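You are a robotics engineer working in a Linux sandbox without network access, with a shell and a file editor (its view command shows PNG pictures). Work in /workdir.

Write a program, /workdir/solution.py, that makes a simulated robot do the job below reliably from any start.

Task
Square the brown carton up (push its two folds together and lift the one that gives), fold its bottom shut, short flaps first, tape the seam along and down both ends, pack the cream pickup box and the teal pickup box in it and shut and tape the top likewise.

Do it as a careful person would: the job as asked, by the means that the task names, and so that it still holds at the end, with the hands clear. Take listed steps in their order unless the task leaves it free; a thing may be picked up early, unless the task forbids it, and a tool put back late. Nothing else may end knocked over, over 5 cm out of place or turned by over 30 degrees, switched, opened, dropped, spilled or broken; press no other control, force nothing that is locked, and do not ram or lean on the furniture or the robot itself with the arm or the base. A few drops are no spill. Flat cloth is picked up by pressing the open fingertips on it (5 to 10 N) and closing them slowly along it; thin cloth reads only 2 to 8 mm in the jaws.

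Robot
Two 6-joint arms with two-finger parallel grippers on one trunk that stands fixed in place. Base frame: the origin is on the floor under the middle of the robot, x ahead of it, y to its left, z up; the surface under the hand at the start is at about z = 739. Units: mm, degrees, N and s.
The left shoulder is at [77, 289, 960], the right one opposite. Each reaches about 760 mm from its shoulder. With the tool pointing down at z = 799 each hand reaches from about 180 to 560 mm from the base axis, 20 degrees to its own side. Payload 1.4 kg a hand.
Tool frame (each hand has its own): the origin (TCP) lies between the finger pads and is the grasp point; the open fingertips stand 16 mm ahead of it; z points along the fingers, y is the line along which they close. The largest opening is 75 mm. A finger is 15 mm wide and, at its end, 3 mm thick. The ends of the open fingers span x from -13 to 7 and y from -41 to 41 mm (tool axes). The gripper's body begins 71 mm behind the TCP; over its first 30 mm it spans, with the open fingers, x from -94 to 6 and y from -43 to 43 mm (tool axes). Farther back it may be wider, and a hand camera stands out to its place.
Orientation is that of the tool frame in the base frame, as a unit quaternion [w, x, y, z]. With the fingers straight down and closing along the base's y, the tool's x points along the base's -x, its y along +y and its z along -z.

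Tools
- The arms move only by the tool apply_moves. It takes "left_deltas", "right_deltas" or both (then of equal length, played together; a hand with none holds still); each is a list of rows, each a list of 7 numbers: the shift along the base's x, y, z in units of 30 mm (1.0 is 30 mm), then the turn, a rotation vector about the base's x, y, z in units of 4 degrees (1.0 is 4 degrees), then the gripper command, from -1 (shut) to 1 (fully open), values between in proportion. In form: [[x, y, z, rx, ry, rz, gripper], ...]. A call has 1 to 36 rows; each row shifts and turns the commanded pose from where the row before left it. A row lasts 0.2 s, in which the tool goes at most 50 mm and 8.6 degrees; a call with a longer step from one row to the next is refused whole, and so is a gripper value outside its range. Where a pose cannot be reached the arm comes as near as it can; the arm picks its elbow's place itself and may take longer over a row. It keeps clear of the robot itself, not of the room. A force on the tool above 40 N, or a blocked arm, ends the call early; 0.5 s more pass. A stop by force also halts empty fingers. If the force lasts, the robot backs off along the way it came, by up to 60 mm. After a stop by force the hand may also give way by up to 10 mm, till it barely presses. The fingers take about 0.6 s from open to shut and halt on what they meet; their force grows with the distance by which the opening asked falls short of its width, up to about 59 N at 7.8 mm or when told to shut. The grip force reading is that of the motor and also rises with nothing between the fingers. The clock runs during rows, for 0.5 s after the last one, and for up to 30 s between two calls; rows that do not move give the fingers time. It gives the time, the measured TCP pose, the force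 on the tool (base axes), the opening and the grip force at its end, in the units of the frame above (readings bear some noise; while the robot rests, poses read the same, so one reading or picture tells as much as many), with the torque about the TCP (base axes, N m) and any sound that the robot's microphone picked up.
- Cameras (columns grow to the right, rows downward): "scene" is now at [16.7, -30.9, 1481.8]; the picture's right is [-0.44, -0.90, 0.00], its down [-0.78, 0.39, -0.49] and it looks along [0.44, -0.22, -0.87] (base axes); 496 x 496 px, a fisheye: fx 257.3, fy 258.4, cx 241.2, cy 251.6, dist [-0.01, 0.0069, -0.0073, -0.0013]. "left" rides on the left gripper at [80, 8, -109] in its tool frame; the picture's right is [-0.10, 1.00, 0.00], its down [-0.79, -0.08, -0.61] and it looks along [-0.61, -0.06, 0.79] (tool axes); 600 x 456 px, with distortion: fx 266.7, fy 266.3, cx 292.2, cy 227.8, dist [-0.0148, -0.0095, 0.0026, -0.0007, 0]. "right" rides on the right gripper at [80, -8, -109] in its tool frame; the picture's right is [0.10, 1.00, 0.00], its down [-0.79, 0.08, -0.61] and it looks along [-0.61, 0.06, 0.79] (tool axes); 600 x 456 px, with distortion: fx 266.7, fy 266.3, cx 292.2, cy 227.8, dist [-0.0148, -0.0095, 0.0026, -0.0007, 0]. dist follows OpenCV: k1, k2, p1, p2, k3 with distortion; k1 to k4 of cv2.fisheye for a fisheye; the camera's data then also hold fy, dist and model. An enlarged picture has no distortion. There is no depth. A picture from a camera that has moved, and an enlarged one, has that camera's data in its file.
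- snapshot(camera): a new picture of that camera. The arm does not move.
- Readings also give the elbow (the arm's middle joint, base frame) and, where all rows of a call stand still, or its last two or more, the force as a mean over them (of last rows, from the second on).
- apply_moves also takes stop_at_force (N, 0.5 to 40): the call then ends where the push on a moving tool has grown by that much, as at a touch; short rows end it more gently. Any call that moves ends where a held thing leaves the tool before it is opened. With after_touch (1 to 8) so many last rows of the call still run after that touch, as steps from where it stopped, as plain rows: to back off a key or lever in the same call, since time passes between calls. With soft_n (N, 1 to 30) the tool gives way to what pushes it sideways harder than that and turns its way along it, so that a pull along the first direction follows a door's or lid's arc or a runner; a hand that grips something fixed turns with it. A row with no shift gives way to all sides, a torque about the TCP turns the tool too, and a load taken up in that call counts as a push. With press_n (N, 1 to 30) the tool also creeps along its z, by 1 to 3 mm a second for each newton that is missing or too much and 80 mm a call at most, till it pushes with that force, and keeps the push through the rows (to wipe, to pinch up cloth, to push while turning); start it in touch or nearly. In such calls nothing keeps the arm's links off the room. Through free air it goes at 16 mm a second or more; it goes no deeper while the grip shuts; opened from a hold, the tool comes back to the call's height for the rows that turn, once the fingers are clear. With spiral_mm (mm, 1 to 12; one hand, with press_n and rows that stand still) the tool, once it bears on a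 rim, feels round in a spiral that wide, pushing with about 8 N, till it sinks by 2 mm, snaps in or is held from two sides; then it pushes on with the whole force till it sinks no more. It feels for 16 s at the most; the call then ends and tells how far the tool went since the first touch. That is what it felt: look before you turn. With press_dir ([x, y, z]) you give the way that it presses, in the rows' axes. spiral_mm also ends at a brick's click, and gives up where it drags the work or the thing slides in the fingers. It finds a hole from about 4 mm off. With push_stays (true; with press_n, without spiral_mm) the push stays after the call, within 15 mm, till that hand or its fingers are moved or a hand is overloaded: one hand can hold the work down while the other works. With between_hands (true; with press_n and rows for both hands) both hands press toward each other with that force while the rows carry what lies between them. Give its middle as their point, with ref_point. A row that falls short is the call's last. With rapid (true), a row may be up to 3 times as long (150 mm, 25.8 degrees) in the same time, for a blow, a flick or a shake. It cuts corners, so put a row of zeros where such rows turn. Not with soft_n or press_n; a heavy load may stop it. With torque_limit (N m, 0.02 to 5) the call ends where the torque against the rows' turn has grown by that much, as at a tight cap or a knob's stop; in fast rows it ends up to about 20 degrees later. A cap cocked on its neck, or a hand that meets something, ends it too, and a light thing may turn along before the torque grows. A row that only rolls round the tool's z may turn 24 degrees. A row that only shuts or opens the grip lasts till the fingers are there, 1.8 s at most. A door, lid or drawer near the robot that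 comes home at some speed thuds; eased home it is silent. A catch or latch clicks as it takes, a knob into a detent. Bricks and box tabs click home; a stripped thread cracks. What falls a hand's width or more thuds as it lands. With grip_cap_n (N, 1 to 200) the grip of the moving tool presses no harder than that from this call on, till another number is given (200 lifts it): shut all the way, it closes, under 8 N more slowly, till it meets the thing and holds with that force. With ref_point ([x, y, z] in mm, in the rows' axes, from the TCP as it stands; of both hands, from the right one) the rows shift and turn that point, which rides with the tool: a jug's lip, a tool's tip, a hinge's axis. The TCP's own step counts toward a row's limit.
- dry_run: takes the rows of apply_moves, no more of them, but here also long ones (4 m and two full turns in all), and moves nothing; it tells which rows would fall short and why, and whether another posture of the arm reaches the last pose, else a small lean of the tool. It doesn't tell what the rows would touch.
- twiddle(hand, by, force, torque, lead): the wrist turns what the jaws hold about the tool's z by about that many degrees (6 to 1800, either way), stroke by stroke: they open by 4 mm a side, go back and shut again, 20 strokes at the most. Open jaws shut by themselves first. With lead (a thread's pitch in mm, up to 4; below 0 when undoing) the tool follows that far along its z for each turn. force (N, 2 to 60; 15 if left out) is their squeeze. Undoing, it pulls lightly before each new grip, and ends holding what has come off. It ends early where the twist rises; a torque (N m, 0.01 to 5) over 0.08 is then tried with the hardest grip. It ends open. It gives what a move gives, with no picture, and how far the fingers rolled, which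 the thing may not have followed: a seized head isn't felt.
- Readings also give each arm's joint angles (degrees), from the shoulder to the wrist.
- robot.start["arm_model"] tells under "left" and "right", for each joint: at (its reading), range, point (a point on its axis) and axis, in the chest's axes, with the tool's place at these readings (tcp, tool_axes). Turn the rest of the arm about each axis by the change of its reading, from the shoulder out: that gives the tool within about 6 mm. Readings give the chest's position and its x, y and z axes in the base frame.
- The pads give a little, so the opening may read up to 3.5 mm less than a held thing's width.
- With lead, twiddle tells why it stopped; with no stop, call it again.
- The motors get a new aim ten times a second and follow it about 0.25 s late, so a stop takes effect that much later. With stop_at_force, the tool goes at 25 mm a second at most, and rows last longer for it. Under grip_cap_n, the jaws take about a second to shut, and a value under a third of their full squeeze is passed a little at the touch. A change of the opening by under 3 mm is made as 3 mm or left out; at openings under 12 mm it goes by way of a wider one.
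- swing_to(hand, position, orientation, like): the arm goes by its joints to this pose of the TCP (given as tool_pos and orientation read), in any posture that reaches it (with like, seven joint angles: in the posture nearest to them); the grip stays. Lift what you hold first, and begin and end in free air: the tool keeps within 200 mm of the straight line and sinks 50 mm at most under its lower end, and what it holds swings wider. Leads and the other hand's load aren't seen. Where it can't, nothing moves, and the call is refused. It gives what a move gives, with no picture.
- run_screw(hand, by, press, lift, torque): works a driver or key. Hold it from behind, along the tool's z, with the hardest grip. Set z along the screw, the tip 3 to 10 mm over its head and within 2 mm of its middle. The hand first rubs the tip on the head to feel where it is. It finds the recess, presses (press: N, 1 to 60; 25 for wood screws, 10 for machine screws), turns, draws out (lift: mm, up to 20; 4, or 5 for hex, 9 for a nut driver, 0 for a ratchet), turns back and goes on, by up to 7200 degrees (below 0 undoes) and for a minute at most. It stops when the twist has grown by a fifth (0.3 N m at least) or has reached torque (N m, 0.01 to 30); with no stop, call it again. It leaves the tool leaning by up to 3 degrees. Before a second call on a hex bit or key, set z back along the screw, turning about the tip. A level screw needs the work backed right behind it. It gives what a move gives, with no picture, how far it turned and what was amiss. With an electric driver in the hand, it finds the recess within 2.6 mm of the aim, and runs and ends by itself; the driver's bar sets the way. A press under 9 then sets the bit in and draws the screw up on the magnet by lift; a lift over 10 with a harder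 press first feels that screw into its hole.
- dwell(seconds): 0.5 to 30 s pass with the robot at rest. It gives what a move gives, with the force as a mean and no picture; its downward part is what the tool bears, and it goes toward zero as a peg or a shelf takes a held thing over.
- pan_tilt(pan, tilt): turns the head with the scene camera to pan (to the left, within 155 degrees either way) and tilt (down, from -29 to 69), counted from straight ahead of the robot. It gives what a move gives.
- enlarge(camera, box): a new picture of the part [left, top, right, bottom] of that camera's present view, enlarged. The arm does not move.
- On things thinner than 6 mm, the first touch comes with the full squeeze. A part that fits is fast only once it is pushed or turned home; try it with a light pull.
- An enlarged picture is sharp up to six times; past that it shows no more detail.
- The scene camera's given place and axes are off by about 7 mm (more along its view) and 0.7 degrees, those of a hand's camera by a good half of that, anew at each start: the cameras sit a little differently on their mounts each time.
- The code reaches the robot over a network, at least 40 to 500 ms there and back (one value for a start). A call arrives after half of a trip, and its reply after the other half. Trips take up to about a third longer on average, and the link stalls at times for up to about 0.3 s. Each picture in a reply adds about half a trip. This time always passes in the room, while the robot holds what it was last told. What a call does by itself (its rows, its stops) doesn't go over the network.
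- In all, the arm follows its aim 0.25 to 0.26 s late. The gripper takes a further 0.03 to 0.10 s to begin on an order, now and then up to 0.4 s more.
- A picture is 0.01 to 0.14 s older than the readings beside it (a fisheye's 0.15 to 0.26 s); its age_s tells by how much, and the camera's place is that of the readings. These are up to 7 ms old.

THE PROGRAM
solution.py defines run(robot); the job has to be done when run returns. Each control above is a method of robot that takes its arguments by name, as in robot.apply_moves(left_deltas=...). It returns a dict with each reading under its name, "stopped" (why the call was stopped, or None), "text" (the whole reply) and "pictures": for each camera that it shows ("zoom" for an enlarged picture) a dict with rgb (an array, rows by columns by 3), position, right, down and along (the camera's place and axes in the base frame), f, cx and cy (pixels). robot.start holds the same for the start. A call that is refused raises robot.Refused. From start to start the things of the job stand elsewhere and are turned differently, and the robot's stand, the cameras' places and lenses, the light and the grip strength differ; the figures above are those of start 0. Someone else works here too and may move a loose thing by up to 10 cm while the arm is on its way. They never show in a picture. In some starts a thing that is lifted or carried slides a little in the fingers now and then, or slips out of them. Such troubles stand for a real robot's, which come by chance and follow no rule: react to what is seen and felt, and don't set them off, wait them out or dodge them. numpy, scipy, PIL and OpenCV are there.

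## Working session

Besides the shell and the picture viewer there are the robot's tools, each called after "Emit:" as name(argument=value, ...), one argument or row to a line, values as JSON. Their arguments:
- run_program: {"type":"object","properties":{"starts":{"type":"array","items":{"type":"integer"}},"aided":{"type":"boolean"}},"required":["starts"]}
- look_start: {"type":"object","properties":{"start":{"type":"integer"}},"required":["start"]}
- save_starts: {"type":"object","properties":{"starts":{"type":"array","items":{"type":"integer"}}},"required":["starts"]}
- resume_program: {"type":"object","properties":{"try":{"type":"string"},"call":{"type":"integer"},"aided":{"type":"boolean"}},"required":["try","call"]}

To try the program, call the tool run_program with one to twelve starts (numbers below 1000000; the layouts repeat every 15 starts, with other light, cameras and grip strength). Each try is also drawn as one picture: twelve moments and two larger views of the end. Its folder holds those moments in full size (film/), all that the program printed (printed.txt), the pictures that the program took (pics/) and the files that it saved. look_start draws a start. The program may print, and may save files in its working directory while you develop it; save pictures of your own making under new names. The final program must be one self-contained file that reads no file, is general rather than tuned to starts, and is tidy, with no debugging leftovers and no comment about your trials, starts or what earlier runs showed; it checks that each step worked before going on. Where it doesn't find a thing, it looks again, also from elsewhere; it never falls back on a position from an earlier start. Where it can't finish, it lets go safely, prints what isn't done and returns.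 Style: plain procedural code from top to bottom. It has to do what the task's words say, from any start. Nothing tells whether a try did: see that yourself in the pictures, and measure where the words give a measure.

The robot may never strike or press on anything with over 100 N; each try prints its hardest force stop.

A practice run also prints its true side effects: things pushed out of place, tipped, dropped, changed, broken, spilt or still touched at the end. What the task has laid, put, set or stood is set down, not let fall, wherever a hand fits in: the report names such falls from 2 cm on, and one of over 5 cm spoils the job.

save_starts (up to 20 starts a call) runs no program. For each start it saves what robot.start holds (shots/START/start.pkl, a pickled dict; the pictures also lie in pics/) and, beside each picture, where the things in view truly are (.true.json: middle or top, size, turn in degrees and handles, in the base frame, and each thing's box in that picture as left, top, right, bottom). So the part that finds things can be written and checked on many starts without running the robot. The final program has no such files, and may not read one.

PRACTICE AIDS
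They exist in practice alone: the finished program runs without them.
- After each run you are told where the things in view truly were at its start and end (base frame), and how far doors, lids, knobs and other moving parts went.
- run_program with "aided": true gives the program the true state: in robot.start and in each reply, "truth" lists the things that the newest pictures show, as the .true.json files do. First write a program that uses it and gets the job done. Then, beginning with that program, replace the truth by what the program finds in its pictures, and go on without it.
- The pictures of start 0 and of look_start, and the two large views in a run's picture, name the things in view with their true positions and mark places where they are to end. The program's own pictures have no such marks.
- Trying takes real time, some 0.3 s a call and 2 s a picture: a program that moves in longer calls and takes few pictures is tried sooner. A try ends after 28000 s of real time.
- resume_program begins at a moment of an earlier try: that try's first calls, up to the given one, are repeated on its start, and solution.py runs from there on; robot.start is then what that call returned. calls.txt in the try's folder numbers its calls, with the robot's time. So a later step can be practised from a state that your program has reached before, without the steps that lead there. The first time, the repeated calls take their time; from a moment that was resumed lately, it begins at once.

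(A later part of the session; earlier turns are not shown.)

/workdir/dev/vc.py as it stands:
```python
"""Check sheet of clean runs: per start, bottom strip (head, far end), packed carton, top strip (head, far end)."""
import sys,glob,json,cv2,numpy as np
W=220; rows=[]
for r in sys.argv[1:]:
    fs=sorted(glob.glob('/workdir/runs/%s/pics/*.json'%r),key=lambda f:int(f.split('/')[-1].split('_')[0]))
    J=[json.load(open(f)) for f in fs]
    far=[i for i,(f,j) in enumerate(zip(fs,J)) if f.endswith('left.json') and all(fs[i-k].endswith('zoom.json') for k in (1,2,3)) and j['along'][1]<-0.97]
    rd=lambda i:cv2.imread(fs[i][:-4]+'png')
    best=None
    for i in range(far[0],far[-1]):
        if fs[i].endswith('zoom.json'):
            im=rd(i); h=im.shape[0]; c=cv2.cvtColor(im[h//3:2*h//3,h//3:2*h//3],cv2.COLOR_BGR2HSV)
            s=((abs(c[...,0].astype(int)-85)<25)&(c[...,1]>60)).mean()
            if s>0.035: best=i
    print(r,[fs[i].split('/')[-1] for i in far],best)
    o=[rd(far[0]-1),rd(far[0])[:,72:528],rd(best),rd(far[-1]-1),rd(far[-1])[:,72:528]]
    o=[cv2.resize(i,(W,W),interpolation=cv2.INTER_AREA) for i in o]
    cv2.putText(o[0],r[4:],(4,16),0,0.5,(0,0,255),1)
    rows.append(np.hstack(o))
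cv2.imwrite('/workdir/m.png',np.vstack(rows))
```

Emit:
run_program(
  starts=[117,118,119,120,121,122,123,124],
)

```text
start 117: the program ran to its end; ended at 1007 s after 465 calls; force stops 0; side effects: none; picture: runs/121_start117/film.png
truly, at the start (base frame, mm): brown carton middle [443.0, 45.0, 736.0], turned -7.0 degrees; cream pickup box middle [455.0, -342.0, 752.0], turned -180.0 degrees; brown carton inside top [438.0, 5.0, 808.0], turned -7.0 degrees; teal pickup box middle [573.0, -234.0, 752.0], turned 100.0 degrees; red tape gun middle [519.0, 301.0, 764.0], turned -1.0 degrees; brown carton left top flap middle [423.0, 125.0, 743.0], turned to 0.0 degrees (shut 90.0, open 0.0); brown carton front top flap middle [453.0, 125.0, 736.0], turned to 0.0 degrees (shut 90.0, open 0.0); green jack plug middle [592.0, -498.0, 777.0], turned -92.0 degrees; yellow jack plug middle [590.0, -558.0, 777.0], turned -92.0 degrees; red jack plug middle [588.0, -618.0, 777.0], turned -92.0 degrees
truly, at the end (base frame, mm): brown carton middle [424.0, -3.0, 782.0], turned -149.0 degrees; red tape gun middle [517.0, 300.0, 764.0], turned -1.0 degrees; brown carton back top flap middle [371.0, 90.0, 827.0], turned to 90.4 degrees (shut 90.0, open 0.0); brown carton left top flap middle [445.0, 93.0, 824.0], turned to 90.0 degrees (shut 90.0, open 0.0); brown carton back wall middle [352.0, 121.0, 782.0], turned to 89.1 degrees (shut 90.0, open 0.0); green jack plug middle [592.0, -498.0, 777.0], turned -92.0 degrees; brown carton left wall middle [476.0, 111.0, 782.0], turned to 90.9 degrees (shut 90.0, open 0.0); yellow jack plug middle [590.0, -558.0, 777.0], turned -92.0 degrees; brown carton front top flap middle [406.0, 27.0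, 828.0], turned to 90.2 degrees (shut 90.0, open 0.0); brown carton right top flap middle [332.0, 24.0, 820.0], turned to 95.4 degrees (shut 90.0, open 0.0); brown carton back bottom flap middle [371.0, 90.0, 736.0], turned to 90.0 degrees (shut 90.0, open 0.0); red jack plug middle [588.0, -618.0, 777.0], turned -92.0 degrees; brown carton right wall middle [301.0, 7.0, 782.0], turned to 90.9 degrees (shut 90.0, open 0.0)
truly, parts that move: brown carton left top flap turns from 90 (shut) to 0 (open) degrees: 0 at the start, -2.1 to 129.7 on the way, 90 at the end; brown carton front top flap turns from 90 (shut) to 0 (open) degrees: 0 at the start, -1.8 to 90.4 on the way, 90.2 at the end; brown carton left wall turns from 90 (shut) to 0 (open) degrees: 2 at the start, 2 to 135 on the way, 90.9 at the end; brown carton back top flap turns from 90 (shut) to 0 (open) degrees: 0 at the start, -0.5 to 90.4 on the way, 90.4 at the end; brown carton left bottom flap turns from 90 (shut) to 0 (open) degrees: 0 at the start, 0 to 169.2 on the way, 89.7 at the end; brown carton front bottom flap turns from 90 (shut) to 0 (open) degrees: 0 at the start, 0 to 90.7 on the way, 90 at the end; brown carton back bottom flap turns from 90 (shut) to 0 (open) degrees: 0 at the start, -1.2 to 90.5 on the way, 90 at the end; brown carton right top flap turns from 90 (shut) to 0 (open) degrees: -0 at the start, -5.7 to 170 on the way, 95.4 at the end
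The carton is packed, and its bottom and top are shut and taped.

start 118: the program ran to its end; ended at 974 s after 473 calls; force stops 0; side effects: none; picture: runs/121_start118/film.png
truly, at the start (base frame, mm): brown carton middle [457.0, 133.0, 735.0], turned -88.0 degrees; cream pickup box middle [262.0, -175.0, 751.0], turned 126.0 degrees; brown carton inside top [417.0, 132.0, 807.0], turned -88.0 degrees; teal pickup box middle [430.0, -233.0, 751.0], turned -36.0 degrees; red tape gun middle [407.0, 404.0, 762.0], turned -18.0 degrees; brown carton back bottom flap middle [380.0, -9.0, 744.0], turned to 0.0 degrees (shut 90.0, open 0.0); brown carton back wall middle [461.0, -7.0, 744.0], turned to 178.0 degrees (shut 90.0, open 0.0); brown carton back top flap middle [542.0, -5.0, 744.0], turned to 0.0 degrees (shut 90.0, open 0.0); brown carton front bottom flap middle [376.0, 131.0, 735.0], turned to 0.0 degrees (shut 90.0, open 0.0); brown carton left bottom flap middle [379.0, 161.0, 741.0], turned to 0.0 degrees (shut 90.0, open 0.0); green jack plug middle [517.0, -456.0, 775.0], turned -88.0 degrees; brown carton left wall middle [456.0, 163.0, 741.0], turned to 2.0 degrees (shut 90.0, open 0.0)
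truly, at the end (base frame, mm): brown carton middle [426.0, -7.0, 781.0], turned -150.0 degrees; red tape gun middle [406.0, 404.0, 762.0], turned -17.0 degrees; green jack plug middle [517.0, -456.0, 775.0], turned -88.0 degrees; yellow jack plug middle [519.0, -516.0, 775.0], turned -88.0 degrees; brown carton back top flap middle [372.0, 87.0, 826.0], turned to 90.4 degrees (shut 90.0, open 0.0); brown carton back wall middle [354.0, 118.0, 781.0], turned to 89.4 degrees (shut 90.0, open 0.0); brown carton left top flap middle [447.0, 89.0, 822.0], turned to 90.0 degrees (shut 90.0, open 0.0); red jack plug middle [521.0, -576.0, 775.0], turned -88.0 degrees; brown carton left wall middle [478.0, 107.0, 781.0], turned to 90.6 degrees (shut 90.0, open 0.0); brown carton front top flap middle [408.0, 24.0, 826.0], turned to 90.1 degrees (shut 90.0, open 0.0); brown carton right top flap middle [333.0, 21.0, 820.0], turned to 94.1 degrees (shut 90.0, open 0.0); brown carton back bottom flap middle [372.0, 87.0, 735.0], turned to 90.0 degrees (shut 90.0, open 0.0); brown carton right wall middle [302.0, 4.0, 781.0], turned to 90.6 degrees (shut 90.0, open 0.0)
truly, parts that move: brown carton back bottom flap turns from 90 (shut) to 0 (open) degrees: 0 at the start, -1.3 to 90.4 on the way, 90 at the end; brown carton back wall turns from 90 (shut) to 0 (open) degrees: 178 at the start, 45 to 178 on the way, 89.4 at the end; brown carton back top flap turns from 90 (shut) to 0 (open) degrees: 0 at the start, 0 to 90.4 on the way, 90.4 at the end; brown carton front bottom flap turns from 90 (shut) to 0 (open) degrees: 0 at the start, 0 to 90.7 on the way, 90 at the end; brown carton left bottom flap turns from 90 (shut) to 0 (open) degrees: 0 at the start, 0 to 168.9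 on the way, 89.7 at the end; brown carton left wall turns from 90 (shut) to 0 (open) degrees: 2 at the start, 2 to 135 on the way, 90.6 at the end; brown carton left top flap turns from 90 (shut) to 0 (open) degrees: 0 at the start, -1.8 to 129.1 on the way, 90 at the end; brown carton front top flap turns from 90 (shut) to 0 (open) degrees: 0 at the start, -1.9 to 90.4 on the way, 90.1 at the end
The carton is packed, and its bottom and top are shut and taped.

start 119: the program ran to its end; ended at 1084 s after 477 calls; force stops 0; side effects: none; picture: runs/121_start119/film.png
truly, at the start (base frame, mm): brown carton middle [355.0, 183.0, 732.0], turned -104.0 degrees; cream pickup box middle [401.0, -122.0, 747.0], turned 26.0 degrees; brown carton inside top [316.0, 193.0, 804.0], turned -104.0 degrees; teal pickup box middle [493.0, -18.0, 747.0], turned 155.0 degrees; brown carton left wall middle [362.0, 213.0, 738.0], turned to 2.0 degrees (shut 90.0, open 0.0); brown carton left bottom flap middle [287.0, 232.0, 738.0], turned to 0.0 degrees (shut 90.0, open 0.0); brown carton right wall middle [312.0, 19.0, 734.0], turned to 2.0 degrees (shut 90.0, open 0.0); brown carton right top flap middle [387.0, -1.0, 734.0], turned to -0.0 degrees (shut 90.0, open 0.0); brown carton back wall middle [320.0, 48.0, 741.0], turned to 178.0 degrees (shut 90.0, open 0.0); brown carton back top flap middle [399.0, 28.0, 741.0], turned to 0.0 degrees (shut 90.0, open 0.0); brown carton left top flap middle [437.0, 193.0, 738.0], turned to 0.0 degrees (shut 90.0, open 0.0); brown carton front bottom flap middle [276.0, 204.0, 732.0], turned to 0.0 degrees (shut 90.0, open 0.0); brown carton right bottom flap middle [237.0, 38.0, 734.0], turned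 to -0.0 degrees (shut 90.0, open 0.0); brown carton front top flap middle [433.0, 163.0, 732.0], turned to 0.0 degrees (shut 90.0, open 0.0); brown carton back bottom flap middle [241.0, 68.0, 741.0], turned to 0.0 degrees (shut 90.0, open 0.0); red tape gun middle [469.0, 512.0, 759.0], turned -22.0 degrees
truly, at the end (base frame, mm): brown carton middle [429.0, 1.0, 778.0], turned -148.0 degrees; green jack plug middle [521.0, -378.0, 772.0], turned -92.0 degrees; yellow jack plug middle [519.0, -438.0, 772.0], turned -92.0 degrees; red jack plug middle [517.0, -498.0, 772.0], turned -92.0 degrees; red tape gun middle [468.0, 516.0, 759.0], turned -21.0 degrees; brown carton back top flap middle [373.0, 93.0, 823.0], turned to 90.4 degrees (shut 90.0, open 0.0); brown carton left top flap middle [448.0, 98.0, 819.0], turned to 90.0 degrees (shut 90.0, open 0.0); brown carton back wall middle [354.0, 124.0, 778.0], turned to 89.5 degrees (shut 90.0, open 0.0); brown carton left wall middle [478.0, 116.0, 778.0], turned to 90.5 degrees (shut 90.0, open 0.0); brown carton front top flap middle [410.0, 31.0, 823.0], turned to 89.8 degrees (shut 90.0, open 0.0); brown carton right top flap middle [335.0, 27.0, 816.0], turned to 94.7 degrees (shut 90.0, open 0.0); brown carton back bottom flap middle [373.0, 93.0, 732.0], turned to 90.0 degrees (shut 90.0, open 0.0); brown carton right wall middle [305.0, 9.0, 778.0], turned to 90.5 degrees (shut 90.0, open 0.0)
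truly, parts that move: brown carton left wall turns from 90 (shut) to 0 (open) degrees: 2 at the start, 2 to 135 on the way, 90.5 at the end; brown carton left bottom flap turns from 90 (shut) to 0 (open) degrees: 0 at the start, 0 to 168.6 on the way, 89.7 at the end; brown carton right wall turns from 90 (shut) to 0 (open) degrees: 2 at the start, 2 to 92.6 on the way, 90.5 at the end; brown carton right top flap turns from 90 (shut) to 0 (open) degrees: -0 at the start, -5.9 to 169.3 on the way, 94.7 at the end; brown carton back wall turns from 90 (shut) to 0 (open) degrees: 178 at the start, 45 to 178 on the way, 89.5 at the end; brown carton back top flap turns from 90 (shut) to 0 (open) degrees: 0 at the start, 0 to 90.4 on the way, 90.4 at the end; brown carton left top flap turns from 90 (shut) to 0 (open) degrees: 0 at the start, -1.8 to 130.2 on the way, 90 at the end; brown carton front bottom flap turns from 90 (shut) to 0 (open) degrees: 0 at the start, 0 to 90.8 on the way, 90 at the end
The carton is packed, and its bottom and top are shut and taped.

start 120: the program ran to its end; ended at 994 s after 502 calls; force stops 0; side effects: none; picture: runs/121_start120/film.png
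truly, at the start (base frame, mm): brown carton middle [300.0, 132.0, 740.0], turned -74.0 degrees; cream pickup box middle [268.0, -190.0, 757.0], turned 6.0 degrees; brown carton inside top [262.0, 121.0, 812.0], turned -74.0 degrees; teal pickup box middle [415.0, -280.0, 757.0], turned 2.0 degrees; brown carton left wall middle [292.0, 161.0, 747.0], turned to 2.0 degrees (shut 90.0, open 0.0); brown carton left top flap middle [367.0, 182.0, 747.0], turned to 0.0 degrees (shut 90.0, open 0.0); brown carton front top flap middle [379.0, 154.0, 740.0], turned to 0.0 degrees (shut 90.0, open 0.0); brown carton left bottom flap middle [218.0, 140.0, 747.0], turned to 0.0 degrees (shut 90.0, open 0.0); brown carton back wall middle [338.0, -3.0, 749.0], turned to 178.0 degrees (shut 90.0, open 0.0); brown carton front bottom flap middle [222.0, 110.0, 740.0], turned to 0.0 degrees (shut 90.0, open 0.0); brown carton back top flap middle [417.0, 19.0, 749.0], turned to 0.0 degrees (shut 90.0, open 0.0); brown carton back bottom flap middle [260.0, -25.0, 749.0], turned to 0.0 degrees (shut 90.0, open 0.0); carton leaflet middle [603.0, 64.0, 871.0], turned -92.0 degrees; red tape gun middle [421.0, 392.0, 768.0], turned -5.0 degrees; green jack plug middle [474.0, -506.0, 781.0], turned -91.0 degrees
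truly, at the end (base frame, mm): brown carton middle [396.0, -4.0, 786.0], turned -149.0 degrees; red tape gun middle [421.0, 393.0, 768.0], turned -4.0 degrees; green jack plug middle [474.0, -506.0, 781.0], turned -91.0 degrees; yellow jack plug middle [473.0, -566.0, 781.0], turned -91.0 degrees; brown carton back top flap middle [342.0, 90.0, 832.0], turned to 90.4 degrees (shut 90.0, open 0.0); brown carton left top flap middle [417.0, 93.0, 828.0], turned to 90.0 degrees (shut 90.0, open 0.0); brown carton back wall middle [324.0, 121.0, 786.0], turned to 89.5 degrees (shut 90.0, open 0.0); brown carton left wall middle [447.0, 110.0, 786.0], turned to 90.5 degrees (shut 90.0, open 0.0); red jack plug middle [472.0, -626.0, 781.0], turned -91.0 degrees; brown carton front top flap middle [378.0, 27.0, 832.0], turned to 90.3 degrees (shut 90.0, open 0.0); brown carton back bottom flap middle [342.0, 90.0, 740.0], turned to 90.0 degrees (shut 90.0, open 0.0); brown carton right top flap middle [303.0, 25.0, 826.0], turned to 93.7 degrees (shut 90.0, open 0.0); carton leaflet middle [604.0, 64.0, 871.0], turned -92.0 degrees; brown carton right wall middle [272.0, 7.0, 786.0], turned to 90.5 degrees (shut 90.0, open 0.0)
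truly, parts that move: brown carton left wall turns from 90 (shut) to 0 (open) degrees: 2 at the start, 2 to 135 on the way, 90.5 at the end; brown carton left top flap turns from 90 (shut) to 0 (open) degrees: 0 at the start, -1.7 to 128.1 on the way, 90 at the end; brown carton front top flap turns from 90 (shut) to 0 (open) degrees: 0 at the start, -2.2 to 90.4 on the way, 90.3 at the end; brown carton left bottom flap turns from 90 (shut) to 0 (open) degrees: 0 at the start, 0 to 168.6 on the way, 89.7 at the end; brown carton back wall turns from 90 (shut) to 0 (open) degrees: 178 at the start, 45 to 178 on the way, 89.5 at the end; brown carton front bottom flap turns from 90 (shut) to 0 (open) degrees: 0 at the start, 0 to 90.7 on the way, 90 at the end; brown carton back top flap turns from 90 (shut) to 0 (open) degrees: 0 at the start, 0 to 90.4 on the way, 90.4 at the end; brown carton back bottom flap turns from 90 (shut) to 0 (open) degrees: 0 at the start, -1.3 to 90.5 on the way, 90 at the end
The carton is packed, and its bottom and top are shut and taped.

start 121: the program ran to its end; ended at 982 s after 472 calls; force stops 0; side effects: none; picture: runs/121_start121/film.png
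truly, at the start (base frame, mm): cream pickup box middle [241.0, -256.0, 761.0], turned 110.0 degrees; brown carton inside top [454.0, 36.0, 818.0], turned 178.0 degrees; teal pickup box middle [480.0, -298.0, 761.0], turned 63.0 degrees; yellow jack plug middle [437.0, -585.0, 786.0], turned -95.0 degrees; red tape gun middle [420.0, 349.0, 773.0], turned -39.0 degrees; red jack plug middle [432.0, -645.0, 786.0], turned -95.0 degrees; green jack plug middle [442.0, -525.0, 786.0], turned -95.0 degrees; brown carton back bottom flap middle [316.0, 83.0, 755.0], turned to 0.0 degrees (shut 90.0, open 0.0); brown carton right bottom flap middle [285.0, 81.0, 749.0], turned to -0.0 degrees (shut 90.0, open 0.0); brown carton front bottom flap middle [455.0, 77.0, 746.0], turned to 0.0 degrees (shut 90.0, open 0.0); brown carton left bottom flap middle [485.0, 72.0, 753.0], turned to 0.0 degrees (shut 90.0, open 0.0)
truly, at the end (base frame, mm): brown carton middle [422.0, -4.0, 792.0], turned -149.0 degrees; red tape gun middle [420.0, 346.0, 773.0], turned -39.0 degrees; green jack plug middle [442.0, -525.0, 786.0], turned -95.0 degrees; yellow jack plug middle [437.0, -585.0, 786.0], turned -95.0 degrees; brown carton back top flap middle [368.0, 90.0, 837.0], turned to 90.4 degrees (shut 90.0, open 0.0); brown carton back wall middle [349.0, 120.0, 792.0], turned to 89.0 degrees (shut 90.0, open 0.0); brown carton left top flap middle [442.0, 93.0, 834.0], turned to 90.0 degrees (shut 90.0, open 0.0); brown carton left wall middle [473.0, 111.0, 792.0], turned to 91.0 degrees (shut 90.0, open 0.0); red jack plug middle [432.0, -645.0, 786.0], turned -95.0 degrees; brown carton front top flap middle [403.0, 26.0, 838.0], turned to 90.0 degrees (shut 90.0, open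 0.0); brown carton back bottom flap middle [368.0, 90.0, 746.0], turned to 90.0 degrees (shut 90.0, open 0.0); brown carton right top flap middle [329.0, 23.0, 831.0], turned to 94.4 degrees (shut 90.0, open 0.0); brown carton right wall middle [298.0, 5.0, 792.0], turned to 91.0 degrees (shut 90.0, open 0.0)
truly, parts that move: brown carton back bottom flap turns from 90 (shut) to 0 (open) degrees: 0 at the start, -1.2 to 90.5 on the way, 90 at the end; brown carton right bottom flap turns from 90 (shut) to 0 (open) degrees: -0 at the start, -0.3 to 168.9 on the way, 89.7 at the end; brown carton front bottom flap turns from 90 (shut) to 0 (open) degrees: 0 at the start, -0.4 to 90.7 on the way, 90 at the end; brown carton left bottom flap turns from 90 (shut) to 0 (open) degrees: 0 at the start, 0 to 168 on the way, 89.7 at the end; brown carton back top flap turns from 90 (shut) to 0 (open) degrees: 0 at the start, 0 to 90.4 on the way, 90.4 at the end; brown carton front top flap turns from 90 (shut) to 0 (open) degrees: 0 at the start, -3 to 90.4 on the way, 90 at the end; brown carton left top flap turns from 90 (shut) to 0 (open) degrees: 0 at the start, -1.7 to 130.5 on the way, 90 at the end; brown carton right top flap turns from 90 (shut) to 0 (open) degrees: -0 at the start, -5.6 to 170.3 on the way, 94.4 at the end
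The carton is packed, and its bottom and top are shut and taped.

start 122: the program ran to its end; ended at 992 s after 509 calls; force stops 0; side effects: none; picture: runs/121_start122/film.png
truly, at the start (base frame, mm): cream pickup box middle [421.0, -252.0, 760.0], turned -9.0 degrees; brown carton inside top [404.0, 172.0, 815.0], turned -96.0 degrees; teal pickup box middle [476.0, -116.0, 760.0], turned 0.0 degrees; brown carton left bottom flap middle [369.0, 206.0, 750.0], turned to 0.0 degrees (shut 90.0, open 0.0); brown carton front bottom flap middle [362.0, 176.0, 743.0], turned to 0.0 degrees (shut 90.0, open 0.0); brown carton left wall middle [446.0, 198.0, 750.0], turned to 2.0 degrees (shut 90.0, open 0.0); brown carton back bottom flap middle [348.0, 37.0, 752.0], turned to 0.0 degrees (shut 90.0, open 0.0); brown carton left top flap middle [523.0, 191.0, 750.0], turned to 0.0 degrees (shut 90.0, open 0.0); brown carton front top flap middle [524.0, 160.0, 743.0], turned to 0.0 degrees (shut 90.0, open 0.0); brown carton back wall middle [429.0, 29.0, 752.0], turned to 178.0 degrees (shut 90.0, open 0.0); brown carton right bottom flap middle [349.0, 7.0, 746.0], turned to -0.0 degrees (shut 90.0, open 0.0); brown carton right wall middle [426.0, -1.0, 746.0], turned to 2.0 degrees (shut 90.0, open 0.0); brown carton back top flap middle [510.0, 21.0, 752.0], turned to 0.0 degrees (shut 90.0, open 0.0); red tape gun middle [449.0, 524.0, 771.0], turned 9.0 degrees; yellow jack plug middle [626.0, -439.0, 784.0], turned -85.0 degrees; green jack plug middle [621.0, -380.0, 784.0], turned -85.0 degrees
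truly, at the end (base frame, mm): brown carton middle [425.0, -4.0, 789.0], turned -150.0 degrees; red tape gun middle [461.0, 528.0, 771.0], turned 9.0 degrees; brown carton back top flap middle [372.0, 91.0, 835.0], turned to 90.4 degrees (shut 90.0, open 0.0); brown carton back wall middle [354.0, 121.0, 789.0], turned to 89.5 degrees (shut 90.0, open 0.0); green jack plug middle [621.0, -380.0, 784.0], turned -85.0 degrees; yellow jack plug middle [626.0, -439.0, 784.0], turned -85.0 degrees; red jack plug middle [631.0, -499.0, 784.0], turned -85.0 degrees; brown carton front top flap middle [407.0, 27.0, 835.0], turned to 90.4 degrees (shut 90.0, open 0.0); brown carton right top flap middle [332.0, 25.0, 828.0], turned to 93.9 degrees (shut 90.0, open 0.0); brown carton right wall middle [301.0, 8.0, 789.0], turned to 90.5 degrees (shut 90.0, open 0.0)
truly, parts that move: brown carton left bottom flap turns from 90 (shut) to 0 (open) degrees: 0 at the start, 0 to 167.9 on the way, 89.7 at the end; brown carton front bottom flap turns from 90 (shut) to 0 (open) degrees: 0 at the start, 0 to 90.6 on the way, 90 at the end; brown carton left wall turns from 90 (shut) to 0 (open) degrees: 2 at the start, 2 to 135 on the way, 90.5 at the end; brown carton back bottom flap turns from 90 (shut) to 0 (open) degrees: 0 at the start, -1.2 to 90.5 on the way, 90 at the end; brown carton left top flap turns from 90 (shut) to 0 (open) degrees: 0 at the start, -2.4 to 128.2 on the way, 90.1 at the end; brown carton front top flap turns from 90 (shut) to 0 (open) degrees: 0 at the start, -2.1 to 90.4 on the way, 90.4 at the end; brown carton back wall turns from 90 (shut) to 0 (open) degrees: 178 at the start, 45 to 178 on the way, 89.5 at the end; brown carton right bottom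 flap turns from 90 (shut) to 0 (open) degrees: -0 at the start, -0 to 168.7 on the way, 90.4 at the end
The carton is packed, and its bottom and top are shut and taped.

start 123: the program ran to its end; ended at 935 s after 459 calls; force stops 0; side effects: none; picture: runs/121_start123/film.png
truly, at the start (base frame, mm): cream pickup box middle [491.0, -196.0, 754.0], turned 138.0 degrees; brown carton inside top [461.0, 150.0, 811.0], turned -139.0 degrees; teal pickup box middle [495.0, -328.0, 754.0], turned -53.0 degrees; brown carton back bottom flap middle [328.0, 90.0, 748.0], turned to 0.0 degrees (shut 90.0, open 0.0); brown carton front bottom flap middle [434.0, 182.0, 739.0], turned to 0.0 degrees (shut 90.0, open 0.0); brown carton left bottom flap middle [459.0, 199.0, 745.0], turned to 0.0 degrees (shut 90.0, open 0.0); brown carton back wall middle [381.0, 29.0, 748.0], turned to 178.0 degrees (shut 90.0, open 0.0); brown carton left wall middle [510.0, 140.0, 745.0], turned to 2.0 degrees (shut 90.0, open 0.0); brown carton right wall middle [358.0, 9.0, 741.0], turned to 2.0 degrees (shut 90.0, open 0.0); brown carton back top flap middle [435.0, -33.0, 748.0], turned to 0.0 degrees (shut 90.0, open 0.0); brown carton front top flap middle [540.0, 59.0, 739.0], turned to 0.0 degrees (shut 90.0, open 0.0); brown carton left top flap middle [560.0, 82.0, 745.0], turned to 0.0 degrees (shut 90.0, open 0.0); brown carton right top flap middle [409.0, -50.0, 741.0], turned to -0.0 degrees (shut 90.0, open 0.0); red tape gun middle [347.0, 443.0, 766.0], turned -17.0 degrees; green jack plug middle [558.0, -463.0, 779.0], turned -84.0 degrees; yellow jack plug middle [564.0, -523.0, 779.0], turned -84.0 degrees
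truly, at the end (base frame, mm): brown carton middle [419.0, -8.0, 785.0], turned -149.0 degrees; red tape gun middle [345.0, 437.0, 766.0], turned -17.0 degrees; green jack plug middle [558.0, -463.0, 779.0], turned -84.0 degrees; brown carton back top flap middle [365.0, 86.0, 830.0], turned to 90.4 degrees (shut 90.0, open 0.0); brown carton back wall middle [347.0, 116.0, 785.0], turned to 89.5 degrees (shut 90.0, open 0.0); brown carton left top flap middle [440.0, 88.0, 826.0], turned to 90.0 degrees (shut 90.0, open 0.0); yellow jack plug middle [564.0, -523.0, 779.0], turned -84.0 degrees; brown carton left wall middle [471.0, 106.0, 785.0], turned to 90.5 degrees (shut 90.0, open 0.0); red jack plug middle [570.0, -582.0, 779.0], turned -84.0 degrees; brown carton front top flap middle [401.0, 23.0, 831.0], turned to 89.5 degrees (shut 90.0, open 0.0); brown carton back bottom flap middle [365.0, 86.0, 739.0], turned to 90.0 degrees (shut 90.0, open 0.0); brown carton right top flap middle [326.0, 20.0, 824.0], turned to 94.0 degrees (shut 90.0, open 0.0); brown carton right wall middle [295.0, 2.0, 785.0], turned to 90.5 degrees (shut 90.0, open 0.0)
truly, parts that move: brown carton back bottom flap turns from 90 (shut) to 0 (open) degrees: 0 at the start, -1.2 to 90 on the way, 90 at the end; brown carton front bottom flap turns from 90 (shut) to 0 (open) degrees: 0 at the start, 0 to 90.6 on the way, 90 at the end; brown carton left bottom flap turns from 90 (shut) to 0 (open) degrees: 0 at the start, 0 to 167.6 on the way, 89.7 at the end; brown carton back wall turns from 90 (shut) to 0 (open) degrees: 178 at the start, 45 to 178 on the way, 89.5 at the end; brown carton left wall turns from 90 (shut) to 0 (open) degrees: 2 at the start, 2 to 135 on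 the way, 90.5 at the end; brown carton right wall turns from 90 (shut) to 0 (open) degrees: 2 at the start, 2 to 92.6 on the way, 90.5 at the end; brown carton back top flap turns from 90 (shut) to 0 (open) degrees: 0 at the start, 0 to 90.4 on the way, 90.4 at the end; brown carton front top flap turns from 90 (shut) to 0 (open) degrees: 0 at the start, -0.3 to 90.4 on the way, 89.5 at the end
The carton is packed, and its bottom and top are shut and taped.

start 124: the program ran to its end; ended at 1001 s after 475 calls; force stops 0; side effects: none; picture: runs/121_start124/film.png
truly, at the start (base frame, mm): brown carton middle [405.0, 186.0, 746.0], turned -88.0 degrees; cream pickup box middle [456.0, -176.0, 761.0], turned 129.0 degrees; brown carton inside top [366.0, 184.0, 817.0], turned -88.0 degrees; teal pickup box middle [598.0, -245.0, 761.0], turned 77.0 degrees; green jack plug middle [592.0, -472.0, 786.0], turned -91.0 degrees; brown carton left bottom flap middle [327.0, 213.0, 752.0], turned to 0.0 degrees (shut 90.0, open 0.0); yellow jack plug middle [591.0, -532.0, 786.0], turned -91.0 degrees; red jack plug middle [590.0, -592.0, 786.0], turned -91.0 degrees; brown carton left wall middle [404.0, 216.0, 752.0], turned to 2.0 degrees (shut 90.0, open 0.0); brown carton front bottom flap middle [324.0, 183.0, 746.0], turned to 0.0 degrees (shut 90.0, open 0.0); red tape gun middle [543.0, 400.0, 773.0], turned -8.0 degrees; brown carton left top flap middle [482.0, 218.0, 752.0], turned to 0.0 degrees (shut 90.0, open 0.0); brown carton front top flap middle [487.0, 188.0, 746.0], turned to 0.0 degrees (shut 90.0, open 0.0)
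truly, at the end (base frame, mm): brown carton middle [421.0, -1.0, 791.0], turned -148.0 degrees; red tape gun middle [541.0, 398.0, 773.0], turned -7.0 degrees; brown carton back top flap middle [367.0, 92.0, 837.0], turned to 90.4 degrees (shut 90.0, open 0.0); brown carton left top flap middle [440.0, 97.0, 833.0], turned to 90.0 degrees (shut 90.0, open 0.0); brown carton back wall middle [348.0, 123.0, 791.0], turned to 88.2 degrees (shut 90.0, open 0.0); green jack plug middle [592.0, -472.0, 786.0], turned -91.0 degrees; brown carton left wall middle [471.0, 115.0, 791.0], turned to 91.8 degrees (shut 90.0, open 0.0); yellow jack plug middle [591.0, -532.0, 786.0], turned -91.0 degrees; brown carton front top flap middle [402.0, 29.0, 837.0], turned to 90.0 degrees (shut 90.0, open 0.0); brown carton right top flap middle [329.0, 24.0, 830.0], turned to 94.5 degrees (shut 90.0, open 0.0); red jack plug middle [590.0, -592.0, 786.0], turned -91.0 degrees; brown carton right wall middle [298.0, 7.0, 791.0], turned to 91.8 degrees (shut 90.0, open 0.0)
truly, parts that move: brown carton left bottom flap turns from 90 (shut) to 0 (open) degrees: 0 at the start, 0 to 168.8 on the way, 89.7 at the end; brown carton left wall turns from 90 (shut) to 0 (open) degrees: 2 at the start, 2 to 135 on the way, 91.8 at the end; brown carton front bottom flap turns from 90 (shut) to 0 (open) degrees: 0 at the start, 0 to 90.5 on the way, 90 at the end; brown carton left top flap turns from 90 (shut) to 0 (open) degrees: 0 at the start, -1.8 to 131 on the way, 90 at the end; brown carton front top flap turns from 90 (shut) to 0 (open) degrees: 0 at the start, -1.4 to 90.4 on the way, 90 at the end; brown carton back wall turns from 90 (shut) to 0 (open) degrees: 178 at the start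, 45 to 178 on the way, 88.2 at the end; brown carton back bottom flap turns from 90 (shut) to 0 (open) degrees: 0 at the start, -1.4 to 90.5 on the way, 90 at the end; brown carton back top flap turns from 90 (shut) to 0 (open) degrees: 0 at the start, 0 to 90.4 on the way, 90.4 at the end
The carton is packed, and its bottom and top are shut and taped.
```

```bash
cd /workdir; cmp solution.py solution_121.py && echo same; python3 dev/vc.py 121_start1{17,18,19,20,21,22,23,24}; for r in runs/121_*; do echo $r $(awk 'NF>4' $r/calls.txt | cut -c1-140 | head -5); done
```

```text
same
121_start117 ['293_left.json', '501_left.json'] 128
121_start118 ['302_left.json', '509_left.json'] 130
121_start119 ['308_left.json', '515_left.json'] 131
121_start120 ['291_left.json', '537_left.json'] 146
121_start121 ['302_left.json', '507_left.json'] 129
121_start122 ['305_left.json', '546_left.json'] 148
121_start123 ['287_left.json', '493_left.json'] 127
121_start124 ['304_left.json', '510_left.json'] 130
runs/121_start117
runs/121_start118
runs/121_start119
runs/121_start120
runs/121_start121
runs/121_start122
runs/121_start123
runs/121_start124
```

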